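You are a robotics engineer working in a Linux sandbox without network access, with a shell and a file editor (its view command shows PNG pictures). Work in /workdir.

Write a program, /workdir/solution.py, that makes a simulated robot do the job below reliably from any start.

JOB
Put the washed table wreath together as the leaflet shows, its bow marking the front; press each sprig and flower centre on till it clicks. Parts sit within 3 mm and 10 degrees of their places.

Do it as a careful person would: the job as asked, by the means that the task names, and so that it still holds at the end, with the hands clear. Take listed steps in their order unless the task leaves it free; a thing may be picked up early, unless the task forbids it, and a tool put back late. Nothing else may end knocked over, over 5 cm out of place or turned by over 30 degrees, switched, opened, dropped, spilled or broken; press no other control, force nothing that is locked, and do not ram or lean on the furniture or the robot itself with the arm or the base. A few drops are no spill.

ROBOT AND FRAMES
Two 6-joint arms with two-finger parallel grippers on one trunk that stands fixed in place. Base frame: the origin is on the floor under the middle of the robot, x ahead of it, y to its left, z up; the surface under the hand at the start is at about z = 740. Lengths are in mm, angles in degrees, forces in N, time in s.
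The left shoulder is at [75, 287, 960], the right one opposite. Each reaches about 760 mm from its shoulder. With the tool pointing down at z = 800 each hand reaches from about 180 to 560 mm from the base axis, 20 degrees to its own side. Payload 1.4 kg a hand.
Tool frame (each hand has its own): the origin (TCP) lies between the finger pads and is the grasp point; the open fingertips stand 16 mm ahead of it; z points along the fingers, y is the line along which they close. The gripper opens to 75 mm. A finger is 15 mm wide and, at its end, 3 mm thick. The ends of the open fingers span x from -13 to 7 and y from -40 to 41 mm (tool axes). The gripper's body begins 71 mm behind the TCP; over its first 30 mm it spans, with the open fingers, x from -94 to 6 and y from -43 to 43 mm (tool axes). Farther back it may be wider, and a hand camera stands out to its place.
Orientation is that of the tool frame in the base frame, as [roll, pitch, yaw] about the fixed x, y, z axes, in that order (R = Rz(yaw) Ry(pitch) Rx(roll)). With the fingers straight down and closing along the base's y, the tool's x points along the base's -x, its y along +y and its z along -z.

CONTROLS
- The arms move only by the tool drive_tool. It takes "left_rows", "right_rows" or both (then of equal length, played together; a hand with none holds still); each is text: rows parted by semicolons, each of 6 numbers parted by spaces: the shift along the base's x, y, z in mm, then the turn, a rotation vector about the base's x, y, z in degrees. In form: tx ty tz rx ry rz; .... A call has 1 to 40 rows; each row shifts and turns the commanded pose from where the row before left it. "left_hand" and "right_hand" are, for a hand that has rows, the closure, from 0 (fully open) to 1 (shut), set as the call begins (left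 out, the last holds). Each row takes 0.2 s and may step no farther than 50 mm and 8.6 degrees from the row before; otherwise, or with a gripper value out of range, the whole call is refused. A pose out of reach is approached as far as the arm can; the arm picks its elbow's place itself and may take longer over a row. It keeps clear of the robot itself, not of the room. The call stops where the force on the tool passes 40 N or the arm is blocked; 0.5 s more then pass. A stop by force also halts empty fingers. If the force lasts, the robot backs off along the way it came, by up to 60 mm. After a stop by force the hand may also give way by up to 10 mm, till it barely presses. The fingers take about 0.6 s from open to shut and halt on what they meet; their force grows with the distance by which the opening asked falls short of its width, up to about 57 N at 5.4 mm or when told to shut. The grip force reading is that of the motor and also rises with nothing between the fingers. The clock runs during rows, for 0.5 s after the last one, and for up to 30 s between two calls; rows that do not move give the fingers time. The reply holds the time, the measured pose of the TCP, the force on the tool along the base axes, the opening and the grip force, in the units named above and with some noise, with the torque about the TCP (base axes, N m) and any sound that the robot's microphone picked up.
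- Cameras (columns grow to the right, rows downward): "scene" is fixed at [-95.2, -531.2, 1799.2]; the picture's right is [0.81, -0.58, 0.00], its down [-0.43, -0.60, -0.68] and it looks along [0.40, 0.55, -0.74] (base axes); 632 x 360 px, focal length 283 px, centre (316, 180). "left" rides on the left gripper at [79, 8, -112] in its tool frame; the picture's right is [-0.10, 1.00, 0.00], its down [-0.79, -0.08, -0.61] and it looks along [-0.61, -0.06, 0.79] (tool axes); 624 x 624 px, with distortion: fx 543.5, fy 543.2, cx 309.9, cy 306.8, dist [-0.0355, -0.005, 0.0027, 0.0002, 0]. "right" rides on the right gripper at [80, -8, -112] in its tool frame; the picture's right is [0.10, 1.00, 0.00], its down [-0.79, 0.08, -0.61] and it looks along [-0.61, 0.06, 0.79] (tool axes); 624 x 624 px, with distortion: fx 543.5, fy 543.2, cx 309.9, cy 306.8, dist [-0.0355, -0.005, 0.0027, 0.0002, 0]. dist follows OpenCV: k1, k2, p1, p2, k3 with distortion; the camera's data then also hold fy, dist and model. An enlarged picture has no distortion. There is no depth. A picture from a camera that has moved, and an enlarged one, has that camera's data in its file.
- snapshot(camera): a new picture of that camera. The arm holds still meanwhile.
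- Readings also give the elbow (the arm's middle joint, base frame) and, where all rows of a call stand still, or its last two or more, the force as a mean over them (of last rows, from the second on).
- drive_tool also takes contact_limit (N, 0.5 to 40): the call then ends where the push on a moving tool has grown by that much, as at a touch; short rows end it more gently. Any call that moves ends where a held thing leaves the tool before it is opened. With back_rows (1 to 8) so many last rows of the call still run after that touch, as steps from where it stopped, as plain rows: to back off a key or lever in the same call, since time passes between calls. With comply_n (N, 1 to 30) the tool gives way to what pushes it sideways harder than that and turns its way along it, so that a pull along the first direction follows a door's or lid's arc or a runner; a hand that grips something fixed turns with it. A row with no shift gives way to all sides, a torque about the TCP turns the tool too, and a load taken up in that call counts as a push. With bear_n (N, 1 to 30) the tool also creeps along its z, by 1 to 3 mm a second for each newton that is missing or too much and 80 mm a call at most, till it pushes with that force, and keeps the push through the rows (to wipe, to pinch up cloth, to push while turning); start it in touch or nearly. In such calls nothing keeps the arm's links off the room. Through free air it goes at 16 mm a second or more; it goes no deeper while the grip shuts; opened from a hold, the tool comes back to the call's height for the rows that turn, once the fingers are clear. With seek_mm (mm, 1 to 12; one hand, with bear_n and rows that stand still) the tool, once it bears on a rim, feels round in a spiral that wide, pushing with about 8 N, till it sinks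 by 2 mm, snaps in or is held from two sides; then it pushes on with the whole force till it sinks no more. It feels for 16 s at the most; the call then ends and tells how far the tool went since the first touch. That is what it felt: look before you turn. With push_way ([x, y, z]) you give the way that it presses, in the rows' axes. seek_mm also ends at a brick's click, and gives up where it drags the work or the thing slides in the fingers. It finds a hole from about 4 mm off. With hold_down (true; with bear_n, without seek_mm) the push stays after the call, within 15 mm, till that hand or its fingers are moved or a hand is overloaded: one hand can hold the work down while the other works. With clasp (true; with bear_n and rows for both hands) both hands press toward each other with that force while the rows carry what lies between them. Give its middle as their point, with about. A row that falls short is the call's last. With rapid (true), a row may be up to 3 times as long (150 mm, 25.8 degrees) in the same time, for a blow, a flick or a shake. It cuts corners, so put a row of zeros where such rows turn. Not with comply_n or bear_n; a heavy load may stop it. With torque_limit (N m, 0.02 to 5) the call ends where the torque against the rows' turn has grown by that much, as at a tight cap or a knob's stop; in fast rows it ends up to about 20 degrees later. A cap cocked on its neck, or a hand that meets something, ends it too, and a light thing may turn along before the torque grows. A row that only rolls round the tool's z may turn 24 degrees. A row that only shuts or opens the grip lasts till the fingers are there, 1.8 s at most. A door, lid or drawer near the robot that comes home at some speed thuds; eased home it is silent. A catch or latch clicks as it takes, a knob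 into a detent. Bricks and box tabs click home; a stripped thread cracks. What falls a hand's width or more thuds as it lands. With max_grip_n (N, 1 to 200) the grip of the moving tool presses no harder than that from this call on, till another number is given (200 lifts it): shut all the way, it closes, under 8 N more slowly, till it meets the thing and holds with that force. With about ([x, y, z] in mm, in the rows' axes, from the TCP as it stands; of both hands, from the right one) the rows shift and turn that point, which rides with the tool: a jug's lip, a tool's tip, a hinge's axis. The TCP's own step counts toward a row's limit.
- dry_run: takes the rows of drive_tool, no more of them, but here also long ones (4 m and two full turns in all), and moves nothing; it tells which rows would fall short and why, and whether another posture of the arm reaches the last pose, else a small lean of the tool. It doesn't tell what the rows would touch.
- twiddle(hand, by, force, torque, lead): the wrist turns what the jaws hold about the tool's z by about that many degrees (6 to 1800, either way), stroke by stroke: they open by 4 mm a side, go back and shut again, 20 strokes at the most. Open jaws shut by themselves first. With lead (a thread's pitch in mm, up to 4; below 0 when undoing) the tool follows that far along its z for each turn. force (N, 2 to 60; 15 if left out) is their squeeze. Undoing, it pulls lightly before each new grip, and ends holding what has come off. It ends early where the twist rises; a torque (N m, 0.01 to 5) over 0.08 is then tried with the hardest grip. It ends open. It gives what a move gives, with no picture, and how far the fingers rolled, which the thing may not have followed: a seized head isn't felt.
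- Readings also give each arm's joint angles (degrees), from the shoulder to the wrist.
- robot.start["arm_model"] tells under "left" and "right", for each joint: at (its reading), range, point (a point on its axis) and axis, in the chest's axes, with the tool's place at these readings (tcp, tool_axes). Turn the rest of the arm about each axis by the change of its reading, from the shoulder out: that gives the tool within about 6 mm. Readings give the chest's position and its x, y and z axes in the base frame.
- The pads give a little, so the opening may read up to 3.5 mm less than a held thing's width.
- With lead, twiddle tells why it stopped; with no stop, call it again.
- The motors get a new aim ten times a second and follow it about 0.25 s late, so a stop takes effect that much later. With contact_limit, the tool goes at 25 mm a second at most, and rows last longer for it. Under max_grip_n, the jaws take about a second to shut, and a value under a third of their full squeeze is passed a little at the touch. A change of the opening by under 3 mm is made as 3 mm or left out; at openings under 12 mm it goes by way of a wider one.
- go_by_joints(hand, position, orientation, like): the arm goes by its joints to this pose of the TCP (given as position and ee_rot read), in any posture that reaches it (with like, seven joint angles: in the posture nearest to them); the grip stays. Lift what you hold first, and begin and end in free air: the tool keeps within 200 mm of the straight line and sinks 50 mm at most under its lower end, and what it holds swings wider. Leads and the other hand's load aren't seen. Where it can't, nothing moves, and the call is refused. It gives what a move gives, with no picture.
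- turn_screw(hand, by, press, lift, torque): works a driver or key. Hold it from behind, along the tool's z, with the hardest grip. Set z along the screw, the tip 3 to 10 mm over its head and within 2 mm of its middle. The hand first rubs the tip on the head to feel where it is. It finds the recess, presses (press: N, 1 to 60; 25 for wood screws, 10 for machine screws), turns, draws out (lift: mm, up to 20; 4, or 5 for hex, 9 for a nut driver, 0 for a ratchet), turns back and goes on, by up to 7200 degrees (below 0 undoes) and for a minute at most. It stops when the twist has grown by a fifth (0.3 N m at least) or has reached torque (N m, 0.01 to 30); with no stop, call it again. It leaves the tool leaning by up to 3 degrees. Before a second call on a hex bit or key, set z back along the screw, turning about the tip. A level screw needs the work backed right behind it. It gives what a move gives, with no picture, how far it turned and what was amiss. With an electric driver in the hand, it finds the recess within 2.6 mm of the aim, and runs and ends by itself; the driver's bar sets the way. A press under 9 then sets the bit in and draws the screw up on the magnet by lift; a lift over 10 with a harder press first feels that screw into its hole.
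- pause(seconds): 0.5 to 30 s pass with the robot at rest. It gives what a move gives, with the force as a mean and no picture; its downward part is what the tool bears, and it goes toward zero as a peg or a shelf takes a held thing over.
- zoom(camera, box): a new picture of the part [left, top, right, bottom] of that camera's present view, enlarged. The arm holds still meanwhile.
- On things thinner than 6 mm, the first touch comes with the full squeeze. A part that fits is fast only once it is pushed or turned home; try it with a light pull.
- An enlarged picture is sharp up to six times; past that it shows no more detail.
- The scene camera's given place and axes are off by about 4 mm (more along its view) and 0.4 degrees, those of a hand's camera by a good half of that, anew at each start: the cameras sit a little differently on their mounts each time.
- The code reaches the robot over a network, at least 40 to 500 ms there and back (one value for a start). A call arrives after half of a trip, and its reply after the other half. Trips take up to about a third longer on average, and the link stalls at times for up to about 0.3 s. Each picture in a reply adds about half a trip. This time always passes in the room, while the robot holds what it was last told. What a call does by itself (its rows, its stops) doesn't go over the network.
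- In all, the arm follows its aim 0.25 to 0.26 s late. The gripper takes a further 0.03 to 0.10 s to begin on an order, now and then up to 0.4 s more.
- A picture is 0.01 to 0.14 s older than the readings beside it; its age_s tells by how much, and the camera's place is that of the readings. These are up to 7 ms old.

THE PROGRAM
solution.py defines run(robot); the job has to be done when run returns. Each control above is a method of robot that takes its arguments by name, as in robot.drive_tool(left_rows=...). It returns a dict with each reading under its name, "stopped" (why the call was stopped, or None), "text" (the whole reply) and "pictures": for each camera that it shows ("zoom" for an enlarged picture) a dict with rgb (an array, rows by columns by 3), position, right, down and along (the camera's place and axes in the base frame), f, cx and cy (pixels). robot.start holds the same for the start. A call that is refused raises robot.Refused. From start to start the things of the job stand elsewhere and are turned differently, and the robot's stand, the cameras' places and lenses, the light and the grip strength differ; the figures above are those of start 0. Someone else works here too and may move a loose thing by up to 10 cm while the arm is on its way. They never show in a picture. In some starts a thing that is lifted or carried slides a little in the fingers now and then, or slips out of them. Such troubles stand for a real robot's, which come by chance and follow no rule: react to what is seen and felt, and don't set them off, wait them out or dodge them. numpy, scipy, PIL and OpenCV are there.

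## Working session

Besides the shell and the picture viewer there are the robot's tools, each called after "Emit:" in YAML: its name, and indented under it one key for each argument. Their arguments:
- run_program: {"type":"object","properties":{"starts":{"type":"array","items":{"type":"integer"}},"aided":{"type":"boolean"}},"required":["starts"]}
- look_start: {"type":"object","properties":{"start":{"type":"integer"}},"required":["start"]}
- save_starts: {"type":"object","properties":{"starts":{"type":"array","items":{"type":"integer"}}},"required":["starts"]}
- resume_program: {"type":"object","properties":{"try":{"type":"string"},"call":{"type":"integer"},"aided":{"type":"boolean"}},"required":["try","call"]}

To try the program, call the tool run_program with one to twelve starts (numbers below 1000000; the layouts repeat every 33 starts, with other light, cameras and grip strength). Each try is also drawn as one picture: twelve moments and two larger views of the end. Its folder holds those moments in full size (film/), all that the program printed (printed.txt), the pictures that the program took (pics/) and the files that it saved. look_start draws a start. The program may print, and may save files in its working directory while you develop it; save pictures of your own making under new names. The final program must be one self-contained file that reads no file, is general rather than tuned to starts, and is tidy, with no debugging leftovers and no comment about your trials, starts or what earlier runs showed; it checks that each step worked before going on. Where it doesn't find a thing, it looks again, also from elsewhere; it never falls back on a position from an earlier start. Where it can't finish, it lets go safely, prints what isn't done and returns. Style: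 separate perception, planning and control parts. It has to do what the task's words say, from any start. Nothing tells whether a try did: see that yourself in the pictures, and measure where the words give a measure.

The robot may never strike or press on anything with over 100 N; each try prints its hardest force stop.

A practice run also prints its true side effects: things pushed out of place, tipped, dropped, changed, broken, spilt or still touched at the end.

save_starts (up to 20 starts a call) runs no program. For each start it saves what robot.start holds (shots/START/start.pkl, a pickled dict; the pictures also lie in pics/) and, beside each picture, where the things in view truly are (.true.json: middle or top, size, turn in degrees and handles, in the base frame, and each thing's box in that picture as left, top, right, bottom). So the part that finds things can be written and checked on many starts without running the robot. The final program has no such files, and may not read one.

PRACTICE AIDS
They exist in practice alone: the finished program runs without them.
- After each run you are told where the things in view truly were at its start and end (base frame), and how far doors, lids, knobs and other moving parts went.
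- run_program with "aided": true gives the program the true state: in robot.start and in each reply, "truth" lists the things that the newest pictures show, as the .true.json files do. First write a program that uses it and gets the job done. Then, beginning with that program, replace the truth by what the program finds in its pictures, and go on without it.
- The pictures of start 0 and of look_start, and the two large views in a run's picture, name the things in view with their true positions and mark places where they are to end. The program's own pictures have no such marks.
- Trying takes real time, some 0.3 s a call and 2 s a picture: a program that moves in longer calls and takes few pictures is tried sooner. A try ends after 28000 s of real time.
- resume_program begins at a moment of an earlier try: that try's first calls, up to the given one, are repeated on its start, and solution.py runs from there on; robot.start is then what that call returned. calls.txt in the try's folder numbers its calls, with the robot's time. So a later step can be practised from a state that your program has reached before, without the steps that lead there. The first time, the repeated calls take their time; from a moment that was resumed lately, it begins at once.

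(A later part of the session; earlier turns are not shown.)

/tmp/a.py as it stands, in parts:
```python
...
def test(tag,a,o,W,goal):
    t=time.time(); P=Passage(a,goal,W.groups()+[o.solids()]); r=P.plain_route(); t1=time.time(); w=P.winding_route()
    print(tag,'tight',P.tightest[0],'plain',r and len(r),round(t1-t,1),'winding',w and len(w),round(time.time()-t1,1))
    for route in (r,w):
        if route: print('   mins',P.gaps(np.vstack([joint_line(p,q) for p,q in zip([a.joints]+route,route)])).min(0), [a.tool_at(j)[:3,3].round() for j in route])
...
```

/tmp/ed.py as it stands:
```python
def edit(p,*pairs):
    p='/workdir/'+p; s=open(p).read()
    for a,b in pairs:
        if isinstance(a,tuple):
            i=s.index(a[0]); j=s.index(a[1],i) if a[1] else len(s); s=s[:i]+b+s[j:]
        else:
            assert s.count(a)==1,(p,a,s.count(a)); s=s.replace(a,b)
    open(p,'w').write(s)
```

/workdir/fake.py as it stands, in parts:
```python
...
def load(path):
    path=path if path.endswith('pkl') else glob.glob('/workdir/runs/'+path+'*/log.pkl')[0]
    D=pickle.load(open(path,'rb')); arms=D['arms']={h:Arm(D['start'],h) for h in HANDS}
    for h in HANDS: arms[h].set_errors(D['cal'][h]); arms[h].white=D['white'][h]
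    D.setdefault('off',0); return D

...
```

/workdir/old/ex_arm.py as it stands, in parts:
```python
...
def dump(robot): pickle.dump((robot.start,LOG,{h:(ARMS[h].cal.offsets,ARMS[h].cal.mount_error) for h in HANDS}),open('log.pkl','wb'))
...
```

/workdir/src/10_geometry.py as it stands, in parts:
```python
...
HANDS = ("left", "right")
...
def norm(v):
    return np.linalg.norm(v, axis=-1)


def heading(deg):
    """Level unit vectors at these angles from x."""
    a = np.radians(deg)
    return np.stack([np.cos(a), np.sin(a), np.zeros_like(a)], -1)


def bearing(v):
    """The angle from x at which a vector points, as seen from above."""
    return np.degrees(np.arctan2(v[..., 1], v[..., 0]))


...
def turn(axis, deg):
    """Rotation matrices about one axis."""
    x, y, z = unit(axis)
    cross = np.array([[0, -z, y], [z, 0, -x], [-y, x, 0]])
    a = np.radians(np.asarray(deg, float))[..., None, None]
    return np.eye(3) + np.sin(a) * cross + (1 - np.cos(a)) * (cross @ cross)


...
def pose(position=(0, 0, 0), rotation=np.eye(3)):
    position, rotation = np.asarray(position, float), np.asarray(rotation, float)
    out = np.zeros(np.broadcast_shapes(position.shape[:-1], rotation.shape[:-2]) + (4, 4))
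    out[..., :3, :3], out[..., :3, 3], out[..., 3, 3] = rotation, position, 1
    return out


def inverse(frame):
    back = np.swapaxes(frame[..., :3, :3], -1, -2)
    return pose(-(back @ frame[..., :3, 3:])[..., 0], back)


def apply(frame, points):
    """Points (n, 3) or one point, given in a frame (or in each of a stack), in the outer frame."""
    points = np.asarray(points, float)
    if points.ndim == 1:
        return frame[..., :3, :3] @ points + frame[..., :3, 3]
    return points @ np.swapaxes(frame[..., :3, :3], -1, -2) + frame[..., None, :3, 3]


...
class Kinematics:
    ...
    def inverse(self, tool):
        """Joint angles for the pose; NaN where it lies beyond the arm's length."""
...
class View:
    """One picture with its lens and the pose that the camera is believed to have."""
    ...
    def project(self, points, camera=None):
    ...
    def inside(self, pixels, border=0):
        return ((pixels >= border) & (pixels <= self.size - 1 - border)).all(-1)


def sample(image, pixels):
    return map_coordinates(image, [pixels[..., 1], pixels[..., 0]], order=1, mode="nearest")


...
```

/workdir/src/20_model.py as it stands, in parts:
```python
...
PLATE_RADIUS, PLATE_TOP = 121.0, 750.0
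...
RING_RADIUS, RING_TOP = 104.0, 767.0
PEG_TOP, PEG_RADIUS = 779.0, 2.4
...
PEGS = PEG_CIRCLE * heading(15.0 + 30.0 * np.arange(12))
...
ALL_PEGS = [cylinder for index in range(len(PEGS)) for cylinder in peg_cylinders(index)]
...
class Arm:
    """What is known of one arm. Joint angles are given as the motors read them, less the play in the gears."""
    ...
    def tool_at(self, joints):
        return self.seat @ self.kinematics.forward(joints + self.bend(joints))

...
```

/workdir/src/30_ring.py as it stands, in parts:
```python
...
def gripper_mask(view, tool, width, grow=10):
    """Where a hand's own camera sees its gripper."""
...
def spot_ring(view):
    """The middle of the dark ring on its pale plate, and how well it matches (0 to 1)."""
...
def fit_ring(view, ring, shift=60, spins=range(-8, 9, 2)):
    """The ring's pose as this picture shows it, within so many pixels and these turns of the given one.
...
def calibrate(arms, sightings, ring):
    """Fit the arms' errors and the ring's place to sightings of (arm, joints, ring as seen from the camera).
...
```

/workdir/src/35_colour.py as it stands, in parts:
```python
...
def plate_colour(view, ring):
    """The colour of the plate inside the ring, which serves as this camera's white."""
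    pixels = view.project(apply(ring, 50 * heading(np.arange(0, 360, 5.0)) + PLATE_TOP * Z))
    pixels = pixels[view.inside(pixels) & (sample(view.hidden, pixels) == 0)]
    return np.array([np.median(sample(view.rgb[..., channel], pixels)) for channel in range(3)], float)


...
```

View /tmp/m1.png

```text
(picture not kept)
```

```bash
cd /workdir && cat src/30_ring.py; cat /tmp/rb.py
```

```text
# ======================================================================================
# PERCEPTION: outlines, the ring, and the arms' calibration on it
# ======================================================================================

def fill_hulls(view, point_sets):
    mask = np.zeros(view.rgb.shape[:2], np.uint8)
    for points in point_sets:
        hull = cv2.convexHull(view.project(points).astype(np.float32))
        cv2.fillConvexPoly(mask, np.round(np.clip(hull, -9000, 9000) * 16).astype(np.int32), 1, shift=4)
    return mask


def gripper_mask(view, tool, width, grow=10):
    """Where a hand's own camera sees its gripper."""
    parts = [corners for side in (-1, 1) for corners in finger_corners(width, side)]
    parts.append(np.array([(x, y, z) for x in (-60, 6) for y in (-70, 70) for z in (-95, -68)], float))
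    mask = fill_hulls(view, [apply(tool, corners) for corners in parts])
    reach = int(grow * view.focal[0] / 540)
    return cv2.distanceTransform(1 - mask, cv2.DIST_L2, 3) <= reach


def cylinder_outline(view, frame, cylinders, step=2.0):
    """Points (in the frame) on the joint outline of upright cylinders, and its normals in the picture."""
    eye = apply(inverse(frame), view.eye)
    points, tangents, outwards = [], [], []
    for x, y, low, high, radius in cylinders:
        toward, distance = bearing(eye - [x, y, 0]), np.hypot(eye[0] - x, eye[1] - y)
        half = np.degrees(np.arccos(min(1.0, radius / max(distance, 1e-6))))
        count = int(np.clip(4 * radius / step + 1, 4, 40))
        spread = (np.arange(count) + 0.5) / count
        far, near = toward + half + (360 - 2 * half) * spread, toward - half + 2 * half * spread
        rims = [(far if eye[2] > high else near, high), (near if eye[2] > low else far, low)]
        for angles, level in rims if distance > radius else [(360 * spread, high if eye[2] > high else low)]:
            points.append(radius * heading(angles) + [x, y, level])
            tangents.append(heading(angles + 90))
            outwards.append(heading(angles))
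        count = int((high - low) / step)
        for angle in (toward - half, toward + half) if distance > 2 * radius and count else ():
            levels = low + (high - low) * (np.arange(count) + 0.5) / count
            points.append(radius * heading(angle) + [x, y, 0] + levels[:, None] * Z)
            tangents.append(np.tile(Z, (count, 1)))
            outwards.append(np.tile(heading(angle), (count, 1)))
    points, tangents, outwards = map(np.vstack, (points, tangents, outwards))
    pixels = view.project(apply(frame, points))
    along = view.project(apply(frame, points + 0.1 * tangents)) - pixels
    normals = unit(along[:, ::-1] * [1, -1])
    normals *= np.sign((normals * (view.project(apply(frame, points + 0.1 * outwards)) - pixels)).sum(1))[:, None]
    covered = fill_hulls(view, [apply(frame, cylinder_points(c, 24)) for c in cylinders])
    free = view.inside(pixels, 8) & (sample(covered, pixels + 3 * normals) == 0)
    return points[free], normals[free]


def find_edges(strength, member, pixels, normals, reach, least, blur=1.0):
    """Along each normal, where the strength falls most on leaving the member mask."""
    steps = np.arange(-reach - 2 * blur, reach + 2.01 * blur, 0.5 * blur)
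    line = pixels[:, None] + steps[None, :, None] * normals[:, None]
    values, inside = sample(strength, line), sample(member, line) > 0.5
    fall, steps = values[:, :-4] - values[:, 4:], steps[2:-2]
    usable = fall * (inside[:, :-4] | np.c_[inside[:, :2], inside[:, :-6]])
    best = np.clip((usable * np.exp(-0.5 * (steps / (1.2 * reach))**2)).argmax(1), 1, len(steps) - 2)
    rows = np.arange(len(pixels))
    before, at, after = fall[rows, best - 1], fall[rows, best], fall[rows, best + 1]
    fine = np.clip(0.5 * (before - after) / np.minimum(before - 2 * at + after, -1e-6), -1, 1) * 0.5 * blur
    return pixels + (steps[best] + fine)[:, None] * normals, usable[rows, best] > least


def peg_colour(view):
    """How much greener than red each pixel is, and which pixels have the pegs' green."""
    red, green, blue = cv2.split(cv2.GaussianBlur(view.rgb.astype(np.float32), (0, 0), 0.7))
    return green - red, ((green > 1.15 * red + 3) & (green > 1.3 * blue + 3)).astype(np.float32)


def fit_cylinders(view, frame, cylinders, colour, reaches, slack):
    """The frame moved till the cylinders' outline lies on the coloured edges; slack is how far each
    of its six freedoms may be off. Also gives the number and the share of the outline's points that matched."""
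    strength, member = colour
    pivot = pose(np.mean([(c[0], c[1], c[3]) for c in cylinders], axis=0))
    start, change = frame @ pivot, np.zeros(6)
    for reach in reaches:
        points, normals = cylinder_outline(view, frame, cylinders)
        if len(points) < 6:
            return frame, 0, 0.0
        edges, found = find_edges(strength, member, view.project(apply(frame, points)), normals, reach, 5.0)
        if found.sum() < 6:
            return frame, 0, 0.0
        points, normals, edges = points[found], normals[found], edges[found]

        def misfit(six):
            moved = nudged(start, six * slack) @ inverse(pivot)
            across = ((view.project(apply(moved, points)) - edges) * normals).sum(1)
            return np.r_[np.sign(across) * np.sqrt(np.log1p((4 * across / reach)**2)), six]
        change = least_squares(misfit, change, method="lm").x
        frame = nudged(start, change * slack) @ inverse(pivot)
    close = np.abs(((view.project(apply(frame, points)) - edges) * normals).sum(1)) < 0.4 * reaches[-1]
    return frame, close.sum(), close.sum() / len(found)


def top_down(view, cells):
    """The picture laid flat on a lattice: the cells' pixels, and their colours."""
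    pixels = view.project(cells).astype(np.float32)
    pixels[((cells - view.eye) @ view.pose[:3, 2]) < 20] = -99
    return pixels, cv2.remap(view.rgb, pixels, None, cv2.INTER_LINEAR)


def spot_ring(view):
    """The middle of the dark ring on its pale plate, and how well it matches (0 to 1)."""
    cell = 3.0
    cells = level_cells(((100, 800), (-400, 500)), cell, 757.0)
    pixels, flat = top_down(view, cells)
    seen = view.inside(pixels) & (sample(view.hidden.astype(np.uint8), pixels) == 0)
    pale = np.log(flat[..., 2].astype(np.float32) + 12)
    span = np.arange(-42, 43) * cell
    radius = np.hypot(span[:, None], span[None])
    bright = ((radius > 36) & (radius < 64)) | ((radius > 110) & (radius < 118)) | (radius < 22)
    dark = (radius > 76) & (radius < 100)

    def total(image, kernel):
        return cv2.filter2D((image * seen).astype(np.float32), -1, kernel.astype(np.float32),
                            borderType=cv2.BORDER_CONSTANT)
    counts = [np.maximum(total(np.ones_like(pale), k), 1) for k in (bright, dark)]
    means = [total(pale, k) / n for k, n in zip((bright, dark), counts)]
    spread = sum(total(pale**2, k) / n - m**2 for k, n, m in zip((bright, dark), counts, means)) / 2
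    gap = np.maximum(means[0] - means[1], 0) / 2
    shown = np.minimum(counts[0] / bright.sum(), counts[1] / dark.sum())
    score = gap**2 / (gap**2 + spread + 0.01) * np.minimum(1, shown / 0.55)
    best = np.unravel_index(score.argmax(), score.shape)
    return cells[best] * [1, 1, 0], float(score[best])


def match_pegs(view, ring, colour, shift, spins):
    """Coarse search: the ring's pose that lays most of the pegs on green, and not the spaces between them."""
    points = np.array([(x, y, (low + high) / 2) for x, y, low, high, _ in ALL_PEGS])
    probes = np.vstack([points, PEGS @ turn(Z, 15).T + RING_TOP * Z])
    distance = cv2.distanceTransform((colour[1] == 0).astype(np.uint8), cv2.DIST_L2, 3)
    steps = np.arange(-shift, shift + 1, 3)
    offsets = np.stack(np.meshgrid(steps, steps), -1).reshape(-1, 2)
    toward = unit(view.eye - apply(ring, RING_TOP * Z))
    best = (np.inf,)
    for spin, nearer in product(spins, (-12, 0, 12)):
        trial = shifted(ring @ pose(rotation=turn(Z, spin)), nearer * toward)
        pixels = np.round(view.project(apply(trial, probes))[None] + offsets[:, None]).astype(int)
        seen = view.inside(pixels)
        pixels = np.clip(pixels, 0, view.size - 1)
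        gaps = distance[pixels[..., 1], pixels[..., 0]]
        cost = (np.where(seen, np.minimum(gaps, 12), 9)[:, :len(points)].sum(1)
                + 6 * (seen & (gaps < 1))[:, len(points):].sum(1))
        if cost.min() < best[0]:
            best = (cost.min(), trial, offsets[cost.argmin()])
    _, trial, offset = best
    swing = view.pose @ pose(rotation=from_rotvec(np.degrees([-offset[1], offset[0], 0] / view.focal[0])))
    wanted = view.project(apply(trial, points)) + offset
    trial = swing @ inverse(view.pose) @ trial @ pose(RING_TOP * Z)

    def misfit(six):
        return np.r_[(view.project(apply(nudged(trial, six), points - RING_TOP * Z)) - wanted).ravel(), 3 * six[3:5]]
    return nudged(trial, least_squares(misfit, np.zeros(6), method="lm").x) @ pose(-RING_TOP * Z)


def fit_ring(view, ring, shift=60, spins=range(-8, 9, 2)):
    """The ring's pose as this picture shows it, within so many pixels and these turns of the given one.
    None if it isn't seen well."""
    colour, slack = peg_colour(view), np.array([30, 30, 30, 8, 8, 8.0])
    ring = match_pegs(view, ring, colour, shift, spins)
    ring, matched, share = fit_cylinders(view, ring, ALL_PEGS, colour, (10, 6, 4, 3, 2.5), slack)
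    return ring if share >= 0.5 and matched >= 150 else None


def bow_votes(view, ring):
    """How much red lies where the bow would be, for each quarter turn of the ring."""
    red, green, blue = cv2.split(cv2.GaussianBlur(view.rgb.astype(np.float32), (0, 0), 1.0))
    mask = ((red > 2.2 * green) & (red > 1.9 * blue) & (red > 30)).astype(np.float32)
    pixels = [view.project(apply(ring @ pose(rotation=turn(Z, 90 * k)), BOW)) for k in range(4)]
    return np.array([(sample(mask, p) * view.inside(p)).mean() for p in pixels])


def calibrate(arms, sightings, ring):
    """Fit the arms' errors and the ring's place to sightings of (arm, joints, ring as seen from the camera).
    Gives the ring, and the widest gap that is left."""
    probes = np.vstack([PEGS[::3] + PEG_TOP * Z, [[0, 0, 860.0]]])
    by_arm = {arm: [sighting[1:] for sighting in sightings if sighting[0] is arm] for arm in arms}
    groups = [(arm, *map(np.array, zip(*own))) for arm, own in by_arm.items() if own]

    def unpack(values):
        for arm, own in zip(arms, values[:34].reshape(2, 17)):
            arm.set_errors(own)
        return ring @ pose([values[34], values[35], 0], turn(Z, values[36]))

    def gaps(values):
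        placed = apply(unpack(values), probes)
        return np.concatenate([apply(arm.tool_at(joints) @ arm.mount @ seen, probes) - placed
                               for arm, joints, seen in groups])

    expected = np.r_[Arm.USUAL_ERRORS, Arm.USUAL_ERRORS, 100, 100, 30]
    values = least_squares(lambda values: np.r_[gaps(values).ravel() / 0.6, values / expected], np.zeros(37),
                           loss="soft_l1", f_scale=2.0).x
    return unpack(values), norm(gaps(values)).max()
"""Rebuild a world from the pictures of an unaided run: rb.py RUN START"""
exec(open('/workdir/fake.py').read())
import json,os
def rebuild(run,s):
    start=pickle.load(open(f'/workdir/shots/{s}/start.pkl','rb'))
    arms=[Arm(start,h) for h in HANDS]; A=dict(zip(HANDS,arms))
    files=sorted(glob.glob(f'/workdir/runs/{run}_start{s}/pics/*.png'),key=lambda f:int(os.path.basename(f).split('_')[0]))
    files=[f for f in files if not os.path.basename(f).startswith('000') and os.path.basename(f).split('_')[1][:-4] in HANDS]
    def view(f):
        p=json.load(open(f[:-4]+'.json')); p['rgb']=cv2.imread(f)[...,::-1].copy(); v=View(p); a=A[os.path.basename(f).split('_')[1][:-4]]
        v.arm,v.joints=a,a.kinematics.inverse(v.stated@inverse(a.stated_mount)); v.pose=a.tool_at(v.joints)@a.mount; v.hidden=gripper_mask(v,a.tool_at(v.joints),75); return v
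    k=0; ring=None
    while ring is None:
        v=view(files[k]); k+=1; m,sc=spot_ring(v); ring=fit_ring(v,pose(m),30,range(0,90,3)) if sc>.4 else None
    ring=pose(apply(ring,RING_TOP*Z)*[1,1,0],turn(Z,bearing(ring[:3,0])))
    si=[]; votes=np.zeros(4)
    for a in arms:
        wh=[]
        for _ in range(7):
            v=view(files[k])
            if v.arm is not a: break
            k+=1; seen=fit_ring(v,ring)
            if seen is None: seen=fit_ring(v,ring,100,range(-12,13,3))
            if seen is not None: si.append((a,v.joints,inverse(v.pose)@seen)); votes+=bow_votes(v,seen); wh.append(plate_colour(v,seen)); ring,gap=calibrate(arms,si,ring)
        a.white=np.median(wh,0)
    W=World(); W.ring=ring@pose(rotation=turn(Z,90*votes.argmax())); W.middle=W.ring[:3,3]; x,y,_=W.middle
    views=[]
    for a,(low,high) in zip(arms,((y+130,y+580),(y-580,y-130))):
        own=[]
        while len(own)<8 and view(files[k]).arm is a: own.append(view(files[k])); k+=1
        t=find_tray(Evidence(own),((x-200,x+400),(low,high))); views+=own
        if t is not None: W.trays.append(t); W.tray_pegs.extend(apply(t,TRAY_PEGS[a.hand]))
    ev,area=Evidence(views),((x-200,x+400),(y-580,y+580))
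    W.loose=find_parts(ev.without_ring(W),W.wanted(),area,W); W.bare,W.clutter=find_clutter(ev,area,W); W.room=room_solids(W.middle,True); W.surveyed=True
    for p in W.loose: p.views=[]
    return W,arms,start,views
if __name__=='__main__':
    _se=Arm.set_errors
    def se(self,v): _se(self,v); self.errors=v
    Arm.set_errors=se
    out=pickle.load(open('/workdir/worlds2.pkl','rb')) if os.path.exists('/workdir/worlds2.pkl') else {}
    for s in map(int,sys.argv[2:]):
        W,arms,start,_=rebuild(sys.argv[1],s)
        print(s,W.ring[:2,3],round(bearing(W.ring[:3,0])),[t[:2,3] for t in W.trays],dict(Counter(p.kind for p in W.loose)),len(W.bare),len(W.clutter),flush=True)
        out[s]=dict(ring=W.ring,trays=W.trays,pegs=W.tray_pegs,bare=W.bare,clutter=[(c.low,c.high) for c in W.clutter],loose=[(p.kind,p.frame) for p in W.loose],start={k:v for k,v in start.items() if k!='pictures'}|{'pictures':{h:dict(start['pictures'][h],rgb=start['pictures'][h]['rgb'][:2,:2]) for h in HANDS}},cal={a.hand:a.errors for a in arms})
    pickle.dump(out,open('/workdir/worlds2.pkl','wb'))
```

Emit:
save_starts:
  starts: [234]

```text
shots/234: start.pkl, pics/000_scene.true.json, pics/000_right.true.json, pics/000_left.true.json
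```

```bash
cd /workdir && cat src/35_colour.py && cat > /tmp/r234.py <<'E'
exec(open('/tmp/rb.py').read().split("def rebuild")[0])
run,s=sys.argv[1],int(sys.argv[2])
start=pickle.load(open(f'/workdir/shots/{s}/start.pkl','rb'))
arms=[Arm(start,h) for h in HANDS]; A=dict(zip(HANDS,arms))
files=sorted(glob.glob(f'/workdir/runs/{run}_start{s}/pics/*.png'),key=lambda f:int(os.path.basename(f).split('_')[0]))
files=[f for f in files if not os.path.basename(f).startswith('000') and os.path.basename(f).split('_')[1][:-4] in HANDS]
def view(f):
    p=json.load(open(f[:-4]+'.json')); p['rgb']=cv2.imread(f)[...,::-1].copy(); v=View(p); a=A[os.path.basename(f).split('_')[1][:-4]]
    v.arm,v.joints=a,a.kinematics.inverse(v.stated@inverse(a.stated_mount)); v.pose=a.tool_at(v.joints)@a.mount; v.hidden=gripper_mask(v,a.tool_at(v.joints),75); return v
_fc=fit_cylinders
def fit_cylinders(*a):
    r=_fc(*a); print('   matched',r[1],'share %.2f'%r[2],end=''); return r
v=view(files[0]); m,sc=spot_ring(v); ring=fit_ring(v,pose(m),30,range(0,90,3)); print(sc)
ring=pose(apply(ring,RING_TOP*Z)*[1,1,0],turn(Z,bearing(ring[:3,0]))); si=[]
for f in files[1:15]:
    v=view(f); print(os.path.basename(f),end=''); seen=fit_ring(v,ring)
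    if seen is None: seen=fit_ring(v,ring,100,range(-12,13,3))
    if seen is not None:
        si.append((v.arm,v.joints,inverse(v.pose)@seen)); ring,gap=calibrate(arms,si,ring); print('  gap %.1f'%gap,plate_colour(v,seen),end='')
    print()
E
python3 /tmp/r234.py 029 234
```

```text
# ======================================================================================
# PERCEPTION: colours
# ======================================================================================

COLOURS = ("unseen", "other", "wood", "grey", "cream", "amber", "yellow", "pink", "purple", "red",
           "tube", "leaf", "dark")
CODE = {name: code for code, name in enumerate(COLOURS)}
VISIBLE, PALE, GROUND = COLOURS[1:], ("grey", "cream"), ("wood", "grey", "cream")


def plate_colour(view, ring):
    """The colour of the plate inside the ring, which serves as this camera's white."""
    pixels = view.project(apply(ring, 50 * heading(np.arange(0, 360, 5.0)) + PLATE_TOP * Z))
    pixels = pixels[view.inside(pixels) & (sample(view.hidden, pixels) == 0)]
    return np.array([np.median(sample(view.rgb[..., channel], pixels)) for channel in range(3)], float)


def chroma(view, blur=0.8):
    """Per pixel, as logarithms and against the camera's white: red over green, blue over green, brightness."""
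    balanced = cv2.GaussianBlur(view.rgb.astype(np.float32), (0, 0), blur) / view.arm.white
    red, green, blue = cv2.split(np.log((balanced + 0.022).astype(np.float32)))
    return red - green, blue - green, np.maximum(np.maximum(red, green), blue)


def label_colours(view):
    """For each pixel, the code of its colour."""
    red, blue, light = chroma(view, 0.8 * max(1.0, view.focal[0] / 1100))
    shaded = (light < -1.6) & (blue > -0.8) & (blue < -0.25) & (red < 0.1)
    warm = blue < 0.95 * red - 0.05
    tests = {
        "grey": (red > -0.16) & (red < 0.12) & (blue > -0.07) & (blue < 0.25) & (light > -1.3),
        "cream": (red > -0.03) & (red < 0.17) & (blue <= -0.07) & (blue > -0.5) & (light > -1.5),
        "amber": (red > 0.1) & (red < 0.5) & (blue < -0.42),
        "wood": (red > 0.1) & (red < 0.45) & (np.abs(blue + 1.35 * red) < 0.11 + 0.1 * red) & (light > -1.6),
        "yellow": (red > 0.1) & (red < 0.5) & (blue < -0.55 - 0.7 * red),
        "red": (red > 0.55) & (blue > -0.22),
        "pink": (red > 0.3) & (blue > 0.24 * red + 0.02),
        "purple": (blue > 0.3) & (blue > 1.3 * red) & (red > 0),
        "dark": ((red < -0.27) & (light < -0.8)) | ((red < -0.12) & (light < -2.0)) | shaded,
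        "leaf": warm & (red < -0.1 - 0.13 * (blue + 0.4)) & (red < 0.05) & (blue < -0.36) & ~shaded,
        "tube": warm & (red < -0.16 + 0.21 * blue) & (blue > -1.15) & (light > -1.7),
    }
    labels = np.full(red.shape, CODE["other"], np.uint8)
    for name, passed in tests.items():
        labels[passed] = CODE[name]
    tube = (labels == CODE["tube"]).astype(np.uint8)
    speck = cv2.getStructuringElement(cv2.MORPH_ELLIPSE, (2 * int(view.focal[0] / 200) + 1,) * 2)
    labels[tube > cv2.morphologyEx(tube, cv2.MORPH_OPEN, speck)] = CODE["leaf"]
    labels[view.hidden] = CODE["unseen"]
    return labels


class Evidence:
    """The colours in a few pictures, to be asked about points in space."""

    def __init__(self, views, blur=1.2):
        self.views, self.blur = views, blur
        self.labels = [view.labels for view in views]
        self.masks = {}

    def mask(self, index, names):
        if (index, names) not in self.masks:
            found = np.array([name in names for name in COLOURS], np.float32)[self.labels[index]]
            self.masks[index, names] = cv2.GaussianBlur(found, (0, 0), self.blur * self.views[index].focal[0] / 300)
        return self.masks[index, names]

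    def count(self, points, names):
        """For points (rows, columns, 3): in how many pictures they have these colours, and in how many they show."""
        hits, seen = np.zeros((2,) + points.shape[:-1], np.float32)
        for index, view in enumerate(self.views):
            pixels = view.project(points).astype(np.float32)
            hits += cv2.remap(self.mask(index, names), pixels, None, cv2.INTER_LINEAR)
            seen += cv2.remap(self.mask(index, VISIBLE), pixels, None, cv2.INTER_LINEAR)
        return hits, seen

    def share(self, points, names):
        hits, seen = self.count(points, names)
        return hits / (seen + 0.15)

    def mean_share(self, points, names):
        hits, seen = self.count(points, names)
        return hits.mean(1) / (seen.mean(1) + 0.12)

    def masked(self, hulls):
        """The same evidence, with what the hulls of these point sets cover counted as unseen."""
        rest = copy(self)
        rest.labels = [np.where(fill_hulls(view, hulls), CODE["unseen"], labels)
                       for view, labels in zip(self.views, self.labels)]
        rest.masks = {}
        return rest

    def without(self, parts):
        return self.masked([points for part in parts for points in part.outline()])

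    def without_ring(self, world):
        hulls = [cylinder_points((0, 0, PLATE_TOP, PEG_TOP, RING_RADIUS + 12), 24)]
        hulls += [cylinder_points((*PEGS[index, :2], RING_TOP, STEM_TOP, 10)) for index in STEMS]
        return self.masked([apply(world.ring, points) for points in hulls]).without(world.fitted)
   matched 385 share 0.920.7679235339164734
009_left.png   matched 451 share 0.99  gap 0.1 [139. 130. 112.]
012_left.png   matched 337 share 0.92  gap 0.4 [199.5 192.  173. ]
014_left.png   matched 424 share 0.94  gap 0.8 [200. 191. 167.]
017_left.png   matched 446 share 0.92  gap 1.3 [186. 177. 154.]
020_left.png   matched 439 share 0.98  gap 1.4 [185.  177.5 156. ]
022_left.png   matched 468 share 0.96  gap 1.5 [182. 173. 151.]
025_left.png   matched 331 share 0.89  gap 1.7 [210.  203.5 183.5]
029_right.png   matched 190 share 0.41   matched 188 share 0.40
032_right.png   matched 217 share 0.47   matched 216 share 0.47
034_right.png   matched 181 share 0.38   matched 182 share 0.38
037_right.png   matched 169 share 0.35   matched 168 share 0.35
039_right.png   matched 185 share 0.42   matched 186 share 0.42
042_right.png   matched 343 share 0.71  gap 1.7 [206. 183. 158.]
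044_right.png   matched 252 share 0.68  gap 1.8 [206. 186. 162.]
```

```bash
cd /workdir && grep -n "peg_colour\|\.white\|plate_colour\|\.rgb" src/*.py | cut -c1-170; sed -n 1,75p src/45_aim.py; cat > /tmp/wh.py <<'E'
import pickle,glob,numpy as np
out=[]
for f in sorted(glob.glob('/workdir/runs/02[2-7]*/log.pkl')+glob.glob('/workdir/runs/01[6-9]*/log.pkl')):
    try: D=pickle.load(open(f,'rb'))
    except Exception as e: continue
    for h,w in D['white'].items(): out.append((w[0]/w[1],w[2]/w[1],w[1],f.split('/')[3],h))
a=np.array([o[:3] for o in out]); print(len(a)); print(np.percentile(a,[0,5,25,50,75,95,100],axis=0).round(3))
print([(o[3],o[4],round(o[0],3)) for o in sorted(out)[-6:]],[(o[3],o[4],round(o[0],3)) for o in sorted(out)[:4]])
E
python3 /tmp/wh.py
```

```text
src/10_geometry.py:168:        self.rgb = np.asarray(picture["rgb"])
src/10_geometry.py:175:        self.size = np.array(self.rgb.shape[1::-1])
src/20_model.py:197:        self.white = np.full(3, 180.0)
src/30_ring.py:8:    mask = np.zeros(view.rgb.shape[:2], np.uint8)
src/30_ring.py:69:def peg_colour(view):
src/30_ring.py:71:    red, green, blue = cv2.split(cv2.GaussianBlur(view.rgb.astype(np.float32), (0, 0), 0.7))
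src/30_ring.py:104:    return pixels, cv2.remap(view.rgb, pixels, None, cv2.INTER_LINEAR)
src/30_ring.py:164:    colour, slack = peg_colour(view), np.array([30, 30, 30, 8, 8, 8.0])
src/30_ring.py:172:    red, green, blue = cv2.split(cv2.GaussianBlur(view.rgb.astype(np.float32), (0, 0), 1.0))
src/35_colour.py:13:def plate_colour(view, ring):
src/35_colour.py:17:    return np.array([np.median(sample(view.rgb[..., channel], pixels)) for channel in range(3)], float)
src/35_colour.py:22:    balanced = cv2.GaussianBlur(view.rgb.astype(np.float32), (0, 0), blur) / view.arm.white
src/45_aim.py:33:    colours, cameras, pivot = [peg_colour(view) for view in views], [view.pose for view in views], pose(PEG_TOP * Z)
src/80_job.py:60:                    whites.append(plate_colour(view, seen))
src/80_job.py:65:            arm.white = np.median(whites, 0)


# ======================================================================================
# PERCEPTION: a part in the fingers, and the seat under it
# ======================================================================================

# What shows of each part: convex pieces, with how ragged their outline is, and the colours that they have.
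GAUGES = {"sprig": [(hoops((1.5, 6.5), (15, 6.5), count=24), 0.6),
                    (hoops((15, 9), (19, 22.5), (37, 18), (61, 10), count=24), 5.0)],
          "flower": [(hoops((1.5, 9), (4, 23), (8, 23), count=24), 2.5)],
          "centre": [(hoops((1.3, 9), (16, 9), count=24), 0.6)],
          "candle": [(hoops((2, 24.8), (87.5, 24.8), count=48), 0.6)]}
GAUGE_COLOURS = {**OWN_COLOURS, "berry": ("dark", "red", "leaf", "tube"), "pink": ("pink", "red"), "candle": GROUND}


def in_sight(view, points, solids, holder, start=4.0):
    """Which of the points the picture shows, past the solids and the holder's gripper."""
    lines = points[:, None] + unit(view.eye - points)[:, None] * np.arange(start, 130, 4.0)[:, None]
    centres, radii = gripper_balls(holder.hand, round(holder.width))
    fingers = radii < 14.5
    pixels = view.project(points)
    return (view.inside(pixels, 6) & (clearance(lines, 0.0, solids, 3.0) > 0)
            & (ball_gap(lines, np.zeros(lines.shape[1]), apply(holder.tool, centres[fingers]), radii[fingers]) > 0.8)
            & ((view.arm is holder) | (sample(view.hidden, pixels) == 0)))


def locate_ring(views, world, holder):
    """The ring as the holder's camera has it, fitted to its bare pegs; the other pictures' cameras are set
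    right on it. Also gives the share of the pegs' outline that matched."""
    cylinders, parts = world.bare_pegs(), world.fitted + [holder.held]
    solids = [solid for part in parts for solid in part.solids(3.0 * (part.family == "sprig"))]
    leaves = [part.outline()[1] for part in parts + world.loose if part.kind == "leaf"]
    colours, cameras, pivot = [peg_colour(view) for view in views], [view.pose for view in views], pose(PEG_TOP * Z)
    ring_slack, camera_slack = np.r_[2.5, 2.5, 0.7, 0.15, 0.15, 1.5], np.r_[1, 1, 1, 0.15, 0.15, 0.15]
    slack = np.concatenate([ring_slack] + [camera_slack * (view.arm is not holder) for view in views])

    def placed(values):
        own, *others = (values * slack).reshape(-1, 6)
        return nudged(world.ring @ pivot, own) @ inverse(pivot), list(map(nudged, cameras, others))

    values, ring, share = np.zeros(len(slack)), world.ring, 0.0
    for reach in (5.0, 3.0, 1.8, 1.2):
        matches, asked = [], 0
        for view, colour in zip(views, colours):
            points, normals = cylinder_outline(view, ring, cylinders, 1.5)
            pixels, scale = view.project(apply(ring, points)), view.scale(apply(ring, PEG_TOP * Z))
            shown = in_sight(view, apply(ring, points), solids, holder)
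            shown &= sample(fill_hulls(view, leaves), pixels) == 0
            edges, found = find_edges(*colour, pixels[shown], normals[shown], reach * scale, 4.0)
            matches.append((view, points[shown][found], normals[shown][found] / scale, edges[found]))
            asked += shown.sum()

        def gaps(values):
            frame, moved = placed(values)
            return np.concatenate([((view.project(apply(frame, points), camera) - edges) * normals).sum(1)
                                   for (view, points, normals, edges), camera in zip(matches, moved)])

        def misfit(values):
            across = gaps(values)
            return np.r_[np.sign(across) * np.sqrt(np.log1p((4 * across / reach)**2)), values]
        values = least_squares(misfit, values, method="lm").x
        ring, moved = placed(values)
        for view, camera in zip(views, moved):
            view.pose = camera
        share = (np.abs(gaps(values)) < 0.6).sum() / (asked + 3)
    return ring, share


def hull_outline(view, frame, points, step):
    """Evenly spaced points on the outline of a convex body, and the outward directions there, all in its frame."""
    pixels = view.project(apply(frame, points))
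    loop = cv2.convexHull(pixels.astype(np.float32), returnPoints=False)[:, 0]
    loop = np.r_[loop, loop[0]]
    length = np.r_[0, np.cumsum(norm(np.diff(pixels[loop], axis=0)))] / view.scale(frame[:3, 3])
    marks = np.arange(0, length[-1], step)
138
[[  0.936   0.791 132.5  ]
 [  0.994   0.83  145.388]
 [  1.025   0.865 159.   ]
 [  1.045   0.892 175.   ]
 [  1.072   0.917 186.125]
 [  1.114   0.956 204.   ]
 [  1.17    1.    223.5  ]]
[('023_start103', 'right', np.float64(1.117)), ('023_start110', 'right', np.float64(1.123)), ('023_start104', 'right', np.float64(1.126)), ('024_start145', 'left', np.float64(1.137)), ('024_start147', 'left', np.float64(1.137)), ('022_start53', 'right', np.float64(1.17))] [('022_start13', 'left', np.float64(0.936)), ('023_start99', 'right', np.float64(0.974)), ('016_start43', 'right', np.float64(0.978)), ('019_start43', 'right', np.float64(0.981))]
```

```bash
cd /workdir && cat > /tmp/pegc.py <<'E'
"""Collect calibration pictures (path, ring as seen, white) of unaided runs, with a lenient colour test."""
exec(open('/tmp/rb.py').read().split("def rebuild")[0])
class A0: pass
def lenient(view):
    red, green, blue = cv2.split(cv2.GaussianBlur(view.rgb.astype(np.float32), (0, 0), 0.7))
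    return green - red, ((green > 1.06 * red + 3) & (green > 1.25 * blue + 3)).astype(np.float32)
peg_colour=lenient
def plain(f):
    p=json.load(open(f[:-4]+'.json')); p['rgb']=cv2.imread(f)[...,::-1].copy(); v=View(p); v.hidden=np.zeros((624,624),bool); return v
out=[]
for d in sorted(glob.glob('/workdir/runs/02[2-9]*')):
    files=sorted(glob.glob(d+'/pics/*.png'),key=lambda f:int(os.path.basename(f).split('_')[0]))
    files=[f for f in files if not os.path.basename(f).startswith('000') and os.path.basename(f).split('_')[1][:-4] in HANDS][:16]
    ring=None; k=0
    while ring is None and k<min(4,len(files)):
        v=plain(files[k]); k+=1; m,sc=spot_ring(v); ring=fit_ring(v,pose(m),30,range(0,90,3)) if sc>.4 else None
    if ring is None: print('none',d); continue
    ring=pose(apply(ring,RING_TOP*Z)*[1,1,0],turn(Z,bearing(ring[:3,0])))
    for f in files[k:k+14:2]+[files[k-1]]:
        v=plain(f); seen=fit_ring(v,ring,100,range(-12,13,3))
        if seen is None: continue
        P=apply(seen,np.array([(x,y,z) for x,y,lo,hi,r in ALL_PEGS if hi-lo>5 for z in np.linspace(lo+2,hi-2,4)])); px=v.project(P); px=px[v.inside(px,3)]
        b=cv2.GaussianBlur(v.rgb.astype(np.float32),(0,0),0.7)
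        out.append(dict(f=f,seen=seen,ring=ring,white=plate_colour(v,seen),peg=np.stack([sample(b[...,c],px) for c in range(3)],1)))
pickle.dump(out,open('/tmp/pegc.pkl','wb')); print(len(out))
E
ls -d runs/02[2-9]* | wc -l; time timeout 570 python3 /tmp/pegc.py
```

```text
82
655
real	3m30.126s
user	3m16.692s
sys	0m2.671s
```

```bash
cd /workdir && cat > /tmp/pegd.py <<'E'
import pickle,numpy as np,collections
np.set_printoptions(precision=2,suppress=True,linewidth=200)
O=pickle.load(open('/tmp/pegc.pkl','rb')); G=collections.defaultdict(list)
for o in O: G[o['f'].split('/')[3],o['f'].split('_')[-1][:-4]].append(o)
rows=[]
for k,os_ in G.items():
    peg=np.vstack([o['peg'] for o in os_]); w=np.median([o['white'] for o in os_],0); peg=peg[peg[:,1]>peg[:,0]]
    m=np.median(peg[:,1]/peg[:,0]); lo=np.percentile(peg[:,1]/peg[:,0],25); b=np.median(peg[:,1]/peg[:,2])
    rows.append((m,lo,b,w[0]/w[1],w[2]/w[1],m*w[0]/w[1],b*w[2]/w[1],np.median(peg[:,1]),w[1],k))
rows.sort(); a=np.array([r[:9] for r in rows])
print('G/R, q25, G/B, white R/G, B/G, balanced G/R, G/B, pegG, whiteG'); print(np.percentile(a,[0,5,25,50,75,95,100],axis=0))
for r in rows[:8]: print(np.array(r[:9]),r[9])
print(np.corrcoef(a[:,0],a[:,3])[0,1],np.corrcoef(a[:,5],a[:,7])[0,1])
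E
python3 /tmp/pegd.py
```

```text
G/R, q25, G/B, white R/G, B/G, balanced G/R, G/B, pegG, whiteG
[[  1.2    1.17   2.53   0.94   0.8    1.31   2.32  41.26 123.5 ]
 [  1.3    1.24   2.64   0.99   0.82   1.4    2.45  46.31 144.22]
 [  1.38   1.32   2.95   1.02   0.87   1.45   2.62  55.03 162.88]
 [  1.42   1.37   3.1    1.04   0.89   1.49   2.75  61.63 173.5 ]
 [  1.46   1.41   3.37   1.07   0.92   1.52   2.96  69.47 187.  ]
 [  1.53   1.48   3.74   1.12   0.96   1.55   3.24  78.68 209.43]
 [  1.63   1.56   4.09   1.17   0.98   1.62   3.45  89.07 237.  ]]
[  1.2    1.17   3.94   1.17   0.82   1.41   3.25  63.47 191.5 ] ('022_start53', 'right')
[  1.23   1.18   3.84   1.11   0.89   1.37   3.42  45.97 175.  ] ('029_start234', 'right')
[  1.26   1.2    3.25   1.09   0.94   1.37   3.04  57.37 205.  ] ('022_start14', 'right')
[  1.26   1.23   3.49   1.15   0.82   1.45   2.87  58.03 166.5 ] ('028_start232', 'right')
[  1.28   1.22   3.67   1.12   0.85   1.44   3.14  47.86 162.  ] ('023_start110', 'right')
[  1.28   1.22   3.61   1.08   0.94   1.39   3.41  41.26 161.5 ] ('024_start144', 'right')
[  1.28   1.25   2.95   1.11   0.92   1.42   2.7   69.   190.  ] ('024_start151', 'right')
[  1.29   1.24   3.4    1.02   0.94   1.31   3.2   59.8  209.  ] ('022_start12', 'right')
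-0.7405125977993604 0.09983664224920771
```

```bash
cd /workdir && cat > /tmp/e1.py <<'E'
exec(open('/tmp/ed.py').read())
edit('src/30_ring.py',
 (('def peg_colour(view):','def fit_cylinders'),'''def plate_colour(view, ring):
    """The colour of the plate inside the ring, which serves as this camera's white."""
    pixels = view.project(apply(ring, 50 * heading(np.arange(0, 360, 5.0)) + PLATE_TOP * Z))
    pixels = pixels[view.inside(pixels) & (sample(view.hidden, pixels) == 0)]
    if not len(pixels):
        return view.arm.white
    return np.array([np.median(sample(view.rgb[..., channel], pixels)) for channel in range(3)], float)


def peg_colour(view, white):
    """How much greener than red each pixel is, and which pixels have the pegs' green, given the camera's white."""
    red, green, blue = cv2.split(cv2.GaussianBlur(view.rgb.astype(np.float32), (0, 0), 0.7))
    cast = np.clip((white[0] + 1) / (white[1] + 1), 0.85, 1.25)
    return green - red, ((cast * green > 1.15 * red + 2) & (green > 1.3 * blue + 3)).astype(np.float32)


'''),
 ('colour, slack = peg_colour(view), np.array','colour, slack = peg_colour(view, plate_colour(view, ring)), np.array'))
edit('src/35_colour.py',(('def plate_colour','def chroma'),''))
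edit('src/45_aim.py',('''    colours, cameras, pivot = [peg_colour(view) for view in views], [view.pose for view in views], pose(PEG_TOP * Z)
''','''    colours = [peg_colour(view, view.arm.white) for view in views]
    cameras, pivot = [view.pose for view in views], pose(PEG_TOP * Z)
'''))
E
python3 /tmp/e1.py && diff -r old/src_final_b src | head -70 && python3 /tmp/r234.py 029 234 | tail -9
cat > /tmp/pege.py <<'E'
exec(open('/tmp/rb.py').read().split("def rebuild")[0])
O=pickle.load(open('/tmp/pegc.pkl','rb'))
def plain(f):
    p=json.load(open(f[:-4]+'.json')); p['rgb']=cv2.imread(f)[...,::-1].copy(); v=View(p); v.hidden=np.zeros((624,624),bool); return v
_fc=fit_cylinders; last=[]
def fit_cylinders(*a):
    r=_fc(*a); last[:]=r; return r
res=[]
for o in O[::2]:
    v=plain(o['f']); fit_ring(v,o['ring'],100,range(-12,13,3)); res.append((last[2],last[1],apply(last[0],PEGS+PEG_TOP*Z)))
pickle.dump(res,open(sys.argv[1],'wb'))
E
(SRC=/workdir/old/src_final_b python3 /tmp/pege.py /tmp/pe_old.pkl & python3 /tmp/pege.py /tmp/pe_new.pkl; wait); python3 - <<'E'
import pickle,numpy as np
np.set_printoptions(precision=2,suppress=True)
a,b=[pickle.load(open(f'/tmp/pe_{k}.pkl','rb')) for k in('old','new')]
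q=[0,1,5,25,50,95,100]
for r in(a,b): print(np.percentile([x[0] for x in r],q),np.percentile([x[1] for x in r],q))
print(np.percentile([np.linalg.norm(x[2]-y[2],axis=1).max() for x,y in zip(a,b)],q+[99]))
E
```

```text
diff -r old/src_final_b/30_ring.py src/30_ring.py
69,70c69,79
< def peg_colour(view):
<     """How much greener than red each pixel is, and which pixels have the pegs' green."""
---
> def plate_colour(view, ring):
>     """The colour of the plate inside the ring, which serves as this camera's white."""
>     pixels = view.project(apply(ring, 50 * heading(np.arange(0, 360, 5.0)) + PLATE_TOP * Z))
>     pixels = pixels[view.inside(pixels) & (sample(view.hidden, pixels) == 0)]
>     if not len(pixels):
>         return view.arm.white
>     return np.array([np.median(sample(view.rgb[..., channel], pixels)) for channel in range(3)], float)
> 
> 
> def peg_colour(view, white):
>     """How much greener than red each pixel is, and which pixels have the pegs' green, given the camera's white."""
72c81,82
<     return green - red, ((green > 1.15 * red + 3) & (green > 1.3 * blue + 3)).astype(np.float32)
---
>     cast = np.clip((white[0] + 1) / (white[1] + 1), 0.85, 1.25)
>     return green - red, ((cast * green > 1.15 * red + 2) & (green > 1.3 * blue + 3)).astype(np.float32)
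164c174
<     colour, slack = peg_colour(view), np.array([30, 30, 30, 8, 8, 8.0])
---
>     colour, slack = peg_colour(view, plate_colour(view, ring)), np.array([30, 30, 30, 8, 8, 8.0])
diff -r old/src_final_b/35_colour.py src/35_colour.py
13,19d12
< def plate_colour(view, ring):
<     """The colour of the plate inside the ring, which serves as this camera's white."""
<     pixels = view.project(apply(ring, 50 * heading(np.arange(0, 360, 5.0)) + PLATE_TOP * Z))
<     pixels = pixels[view.inside(pixels) & (sample(view.hidden, pixels) == 0)]
<     return np.array([np.median(sample(view.rgb[..., channel], pixels)) for channel in range(3)], float)
< 
< 
diff -r old/src_final_b/45_aim.py src/45_aim.py
33c33,34
<     colours, cameras, pivot = [peg_colour(view) for view in views], [view.pose for view in views], pose(PEG_TOP * Z)
---
>     colours = [peg_colour(view, view.arm.white) for view in views]
>     cameras, pivot = [view.pose for view in views], pose(PEG_TOP * Z)
022_left.png   matched 468 share 0.96  gap 1.5 [182. 173. 151.]
025_left.png   matched 340 share 0.92  gap 1.8 [210.  204.  183.5]
029_right.png   matched 422 share 0.91  gap 1.8 [220.  199.5 176. ]
032_right.png   matched 398 share 0.87  gap 1.8 [194.  174.5 152.5]
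034_right.png   matched 389 share 0.82  gap 1.8 [200.  184.  168.5]
037_right.png   matched 378 share 0.78  gap 2.5 [193.  175.  156.5]
039_right.png   matched 318 share 0.72  gap 3.1 [222.  202.  180.5]
042_right.png   matched 480 share 0.99  gap 3.3 [206. 183. 158.]
044_right.png   matched 337 share 0.91  gap 2.4 [206.  185.5 162. ]
[0.34 0.47 0.68 0.82 0.92 0.99 1.  ] [152.   167.81 245.45 328.5  374.5  460.   485.  ]
[0.73 0.76 0.8  0.9  0.95 0.99 1.  ] [152.   206.54 299.7  348.   412.   464.65 485.  ]
[0.   0.   0.   0.01 0.05 0.24 0.34 0.33]
```

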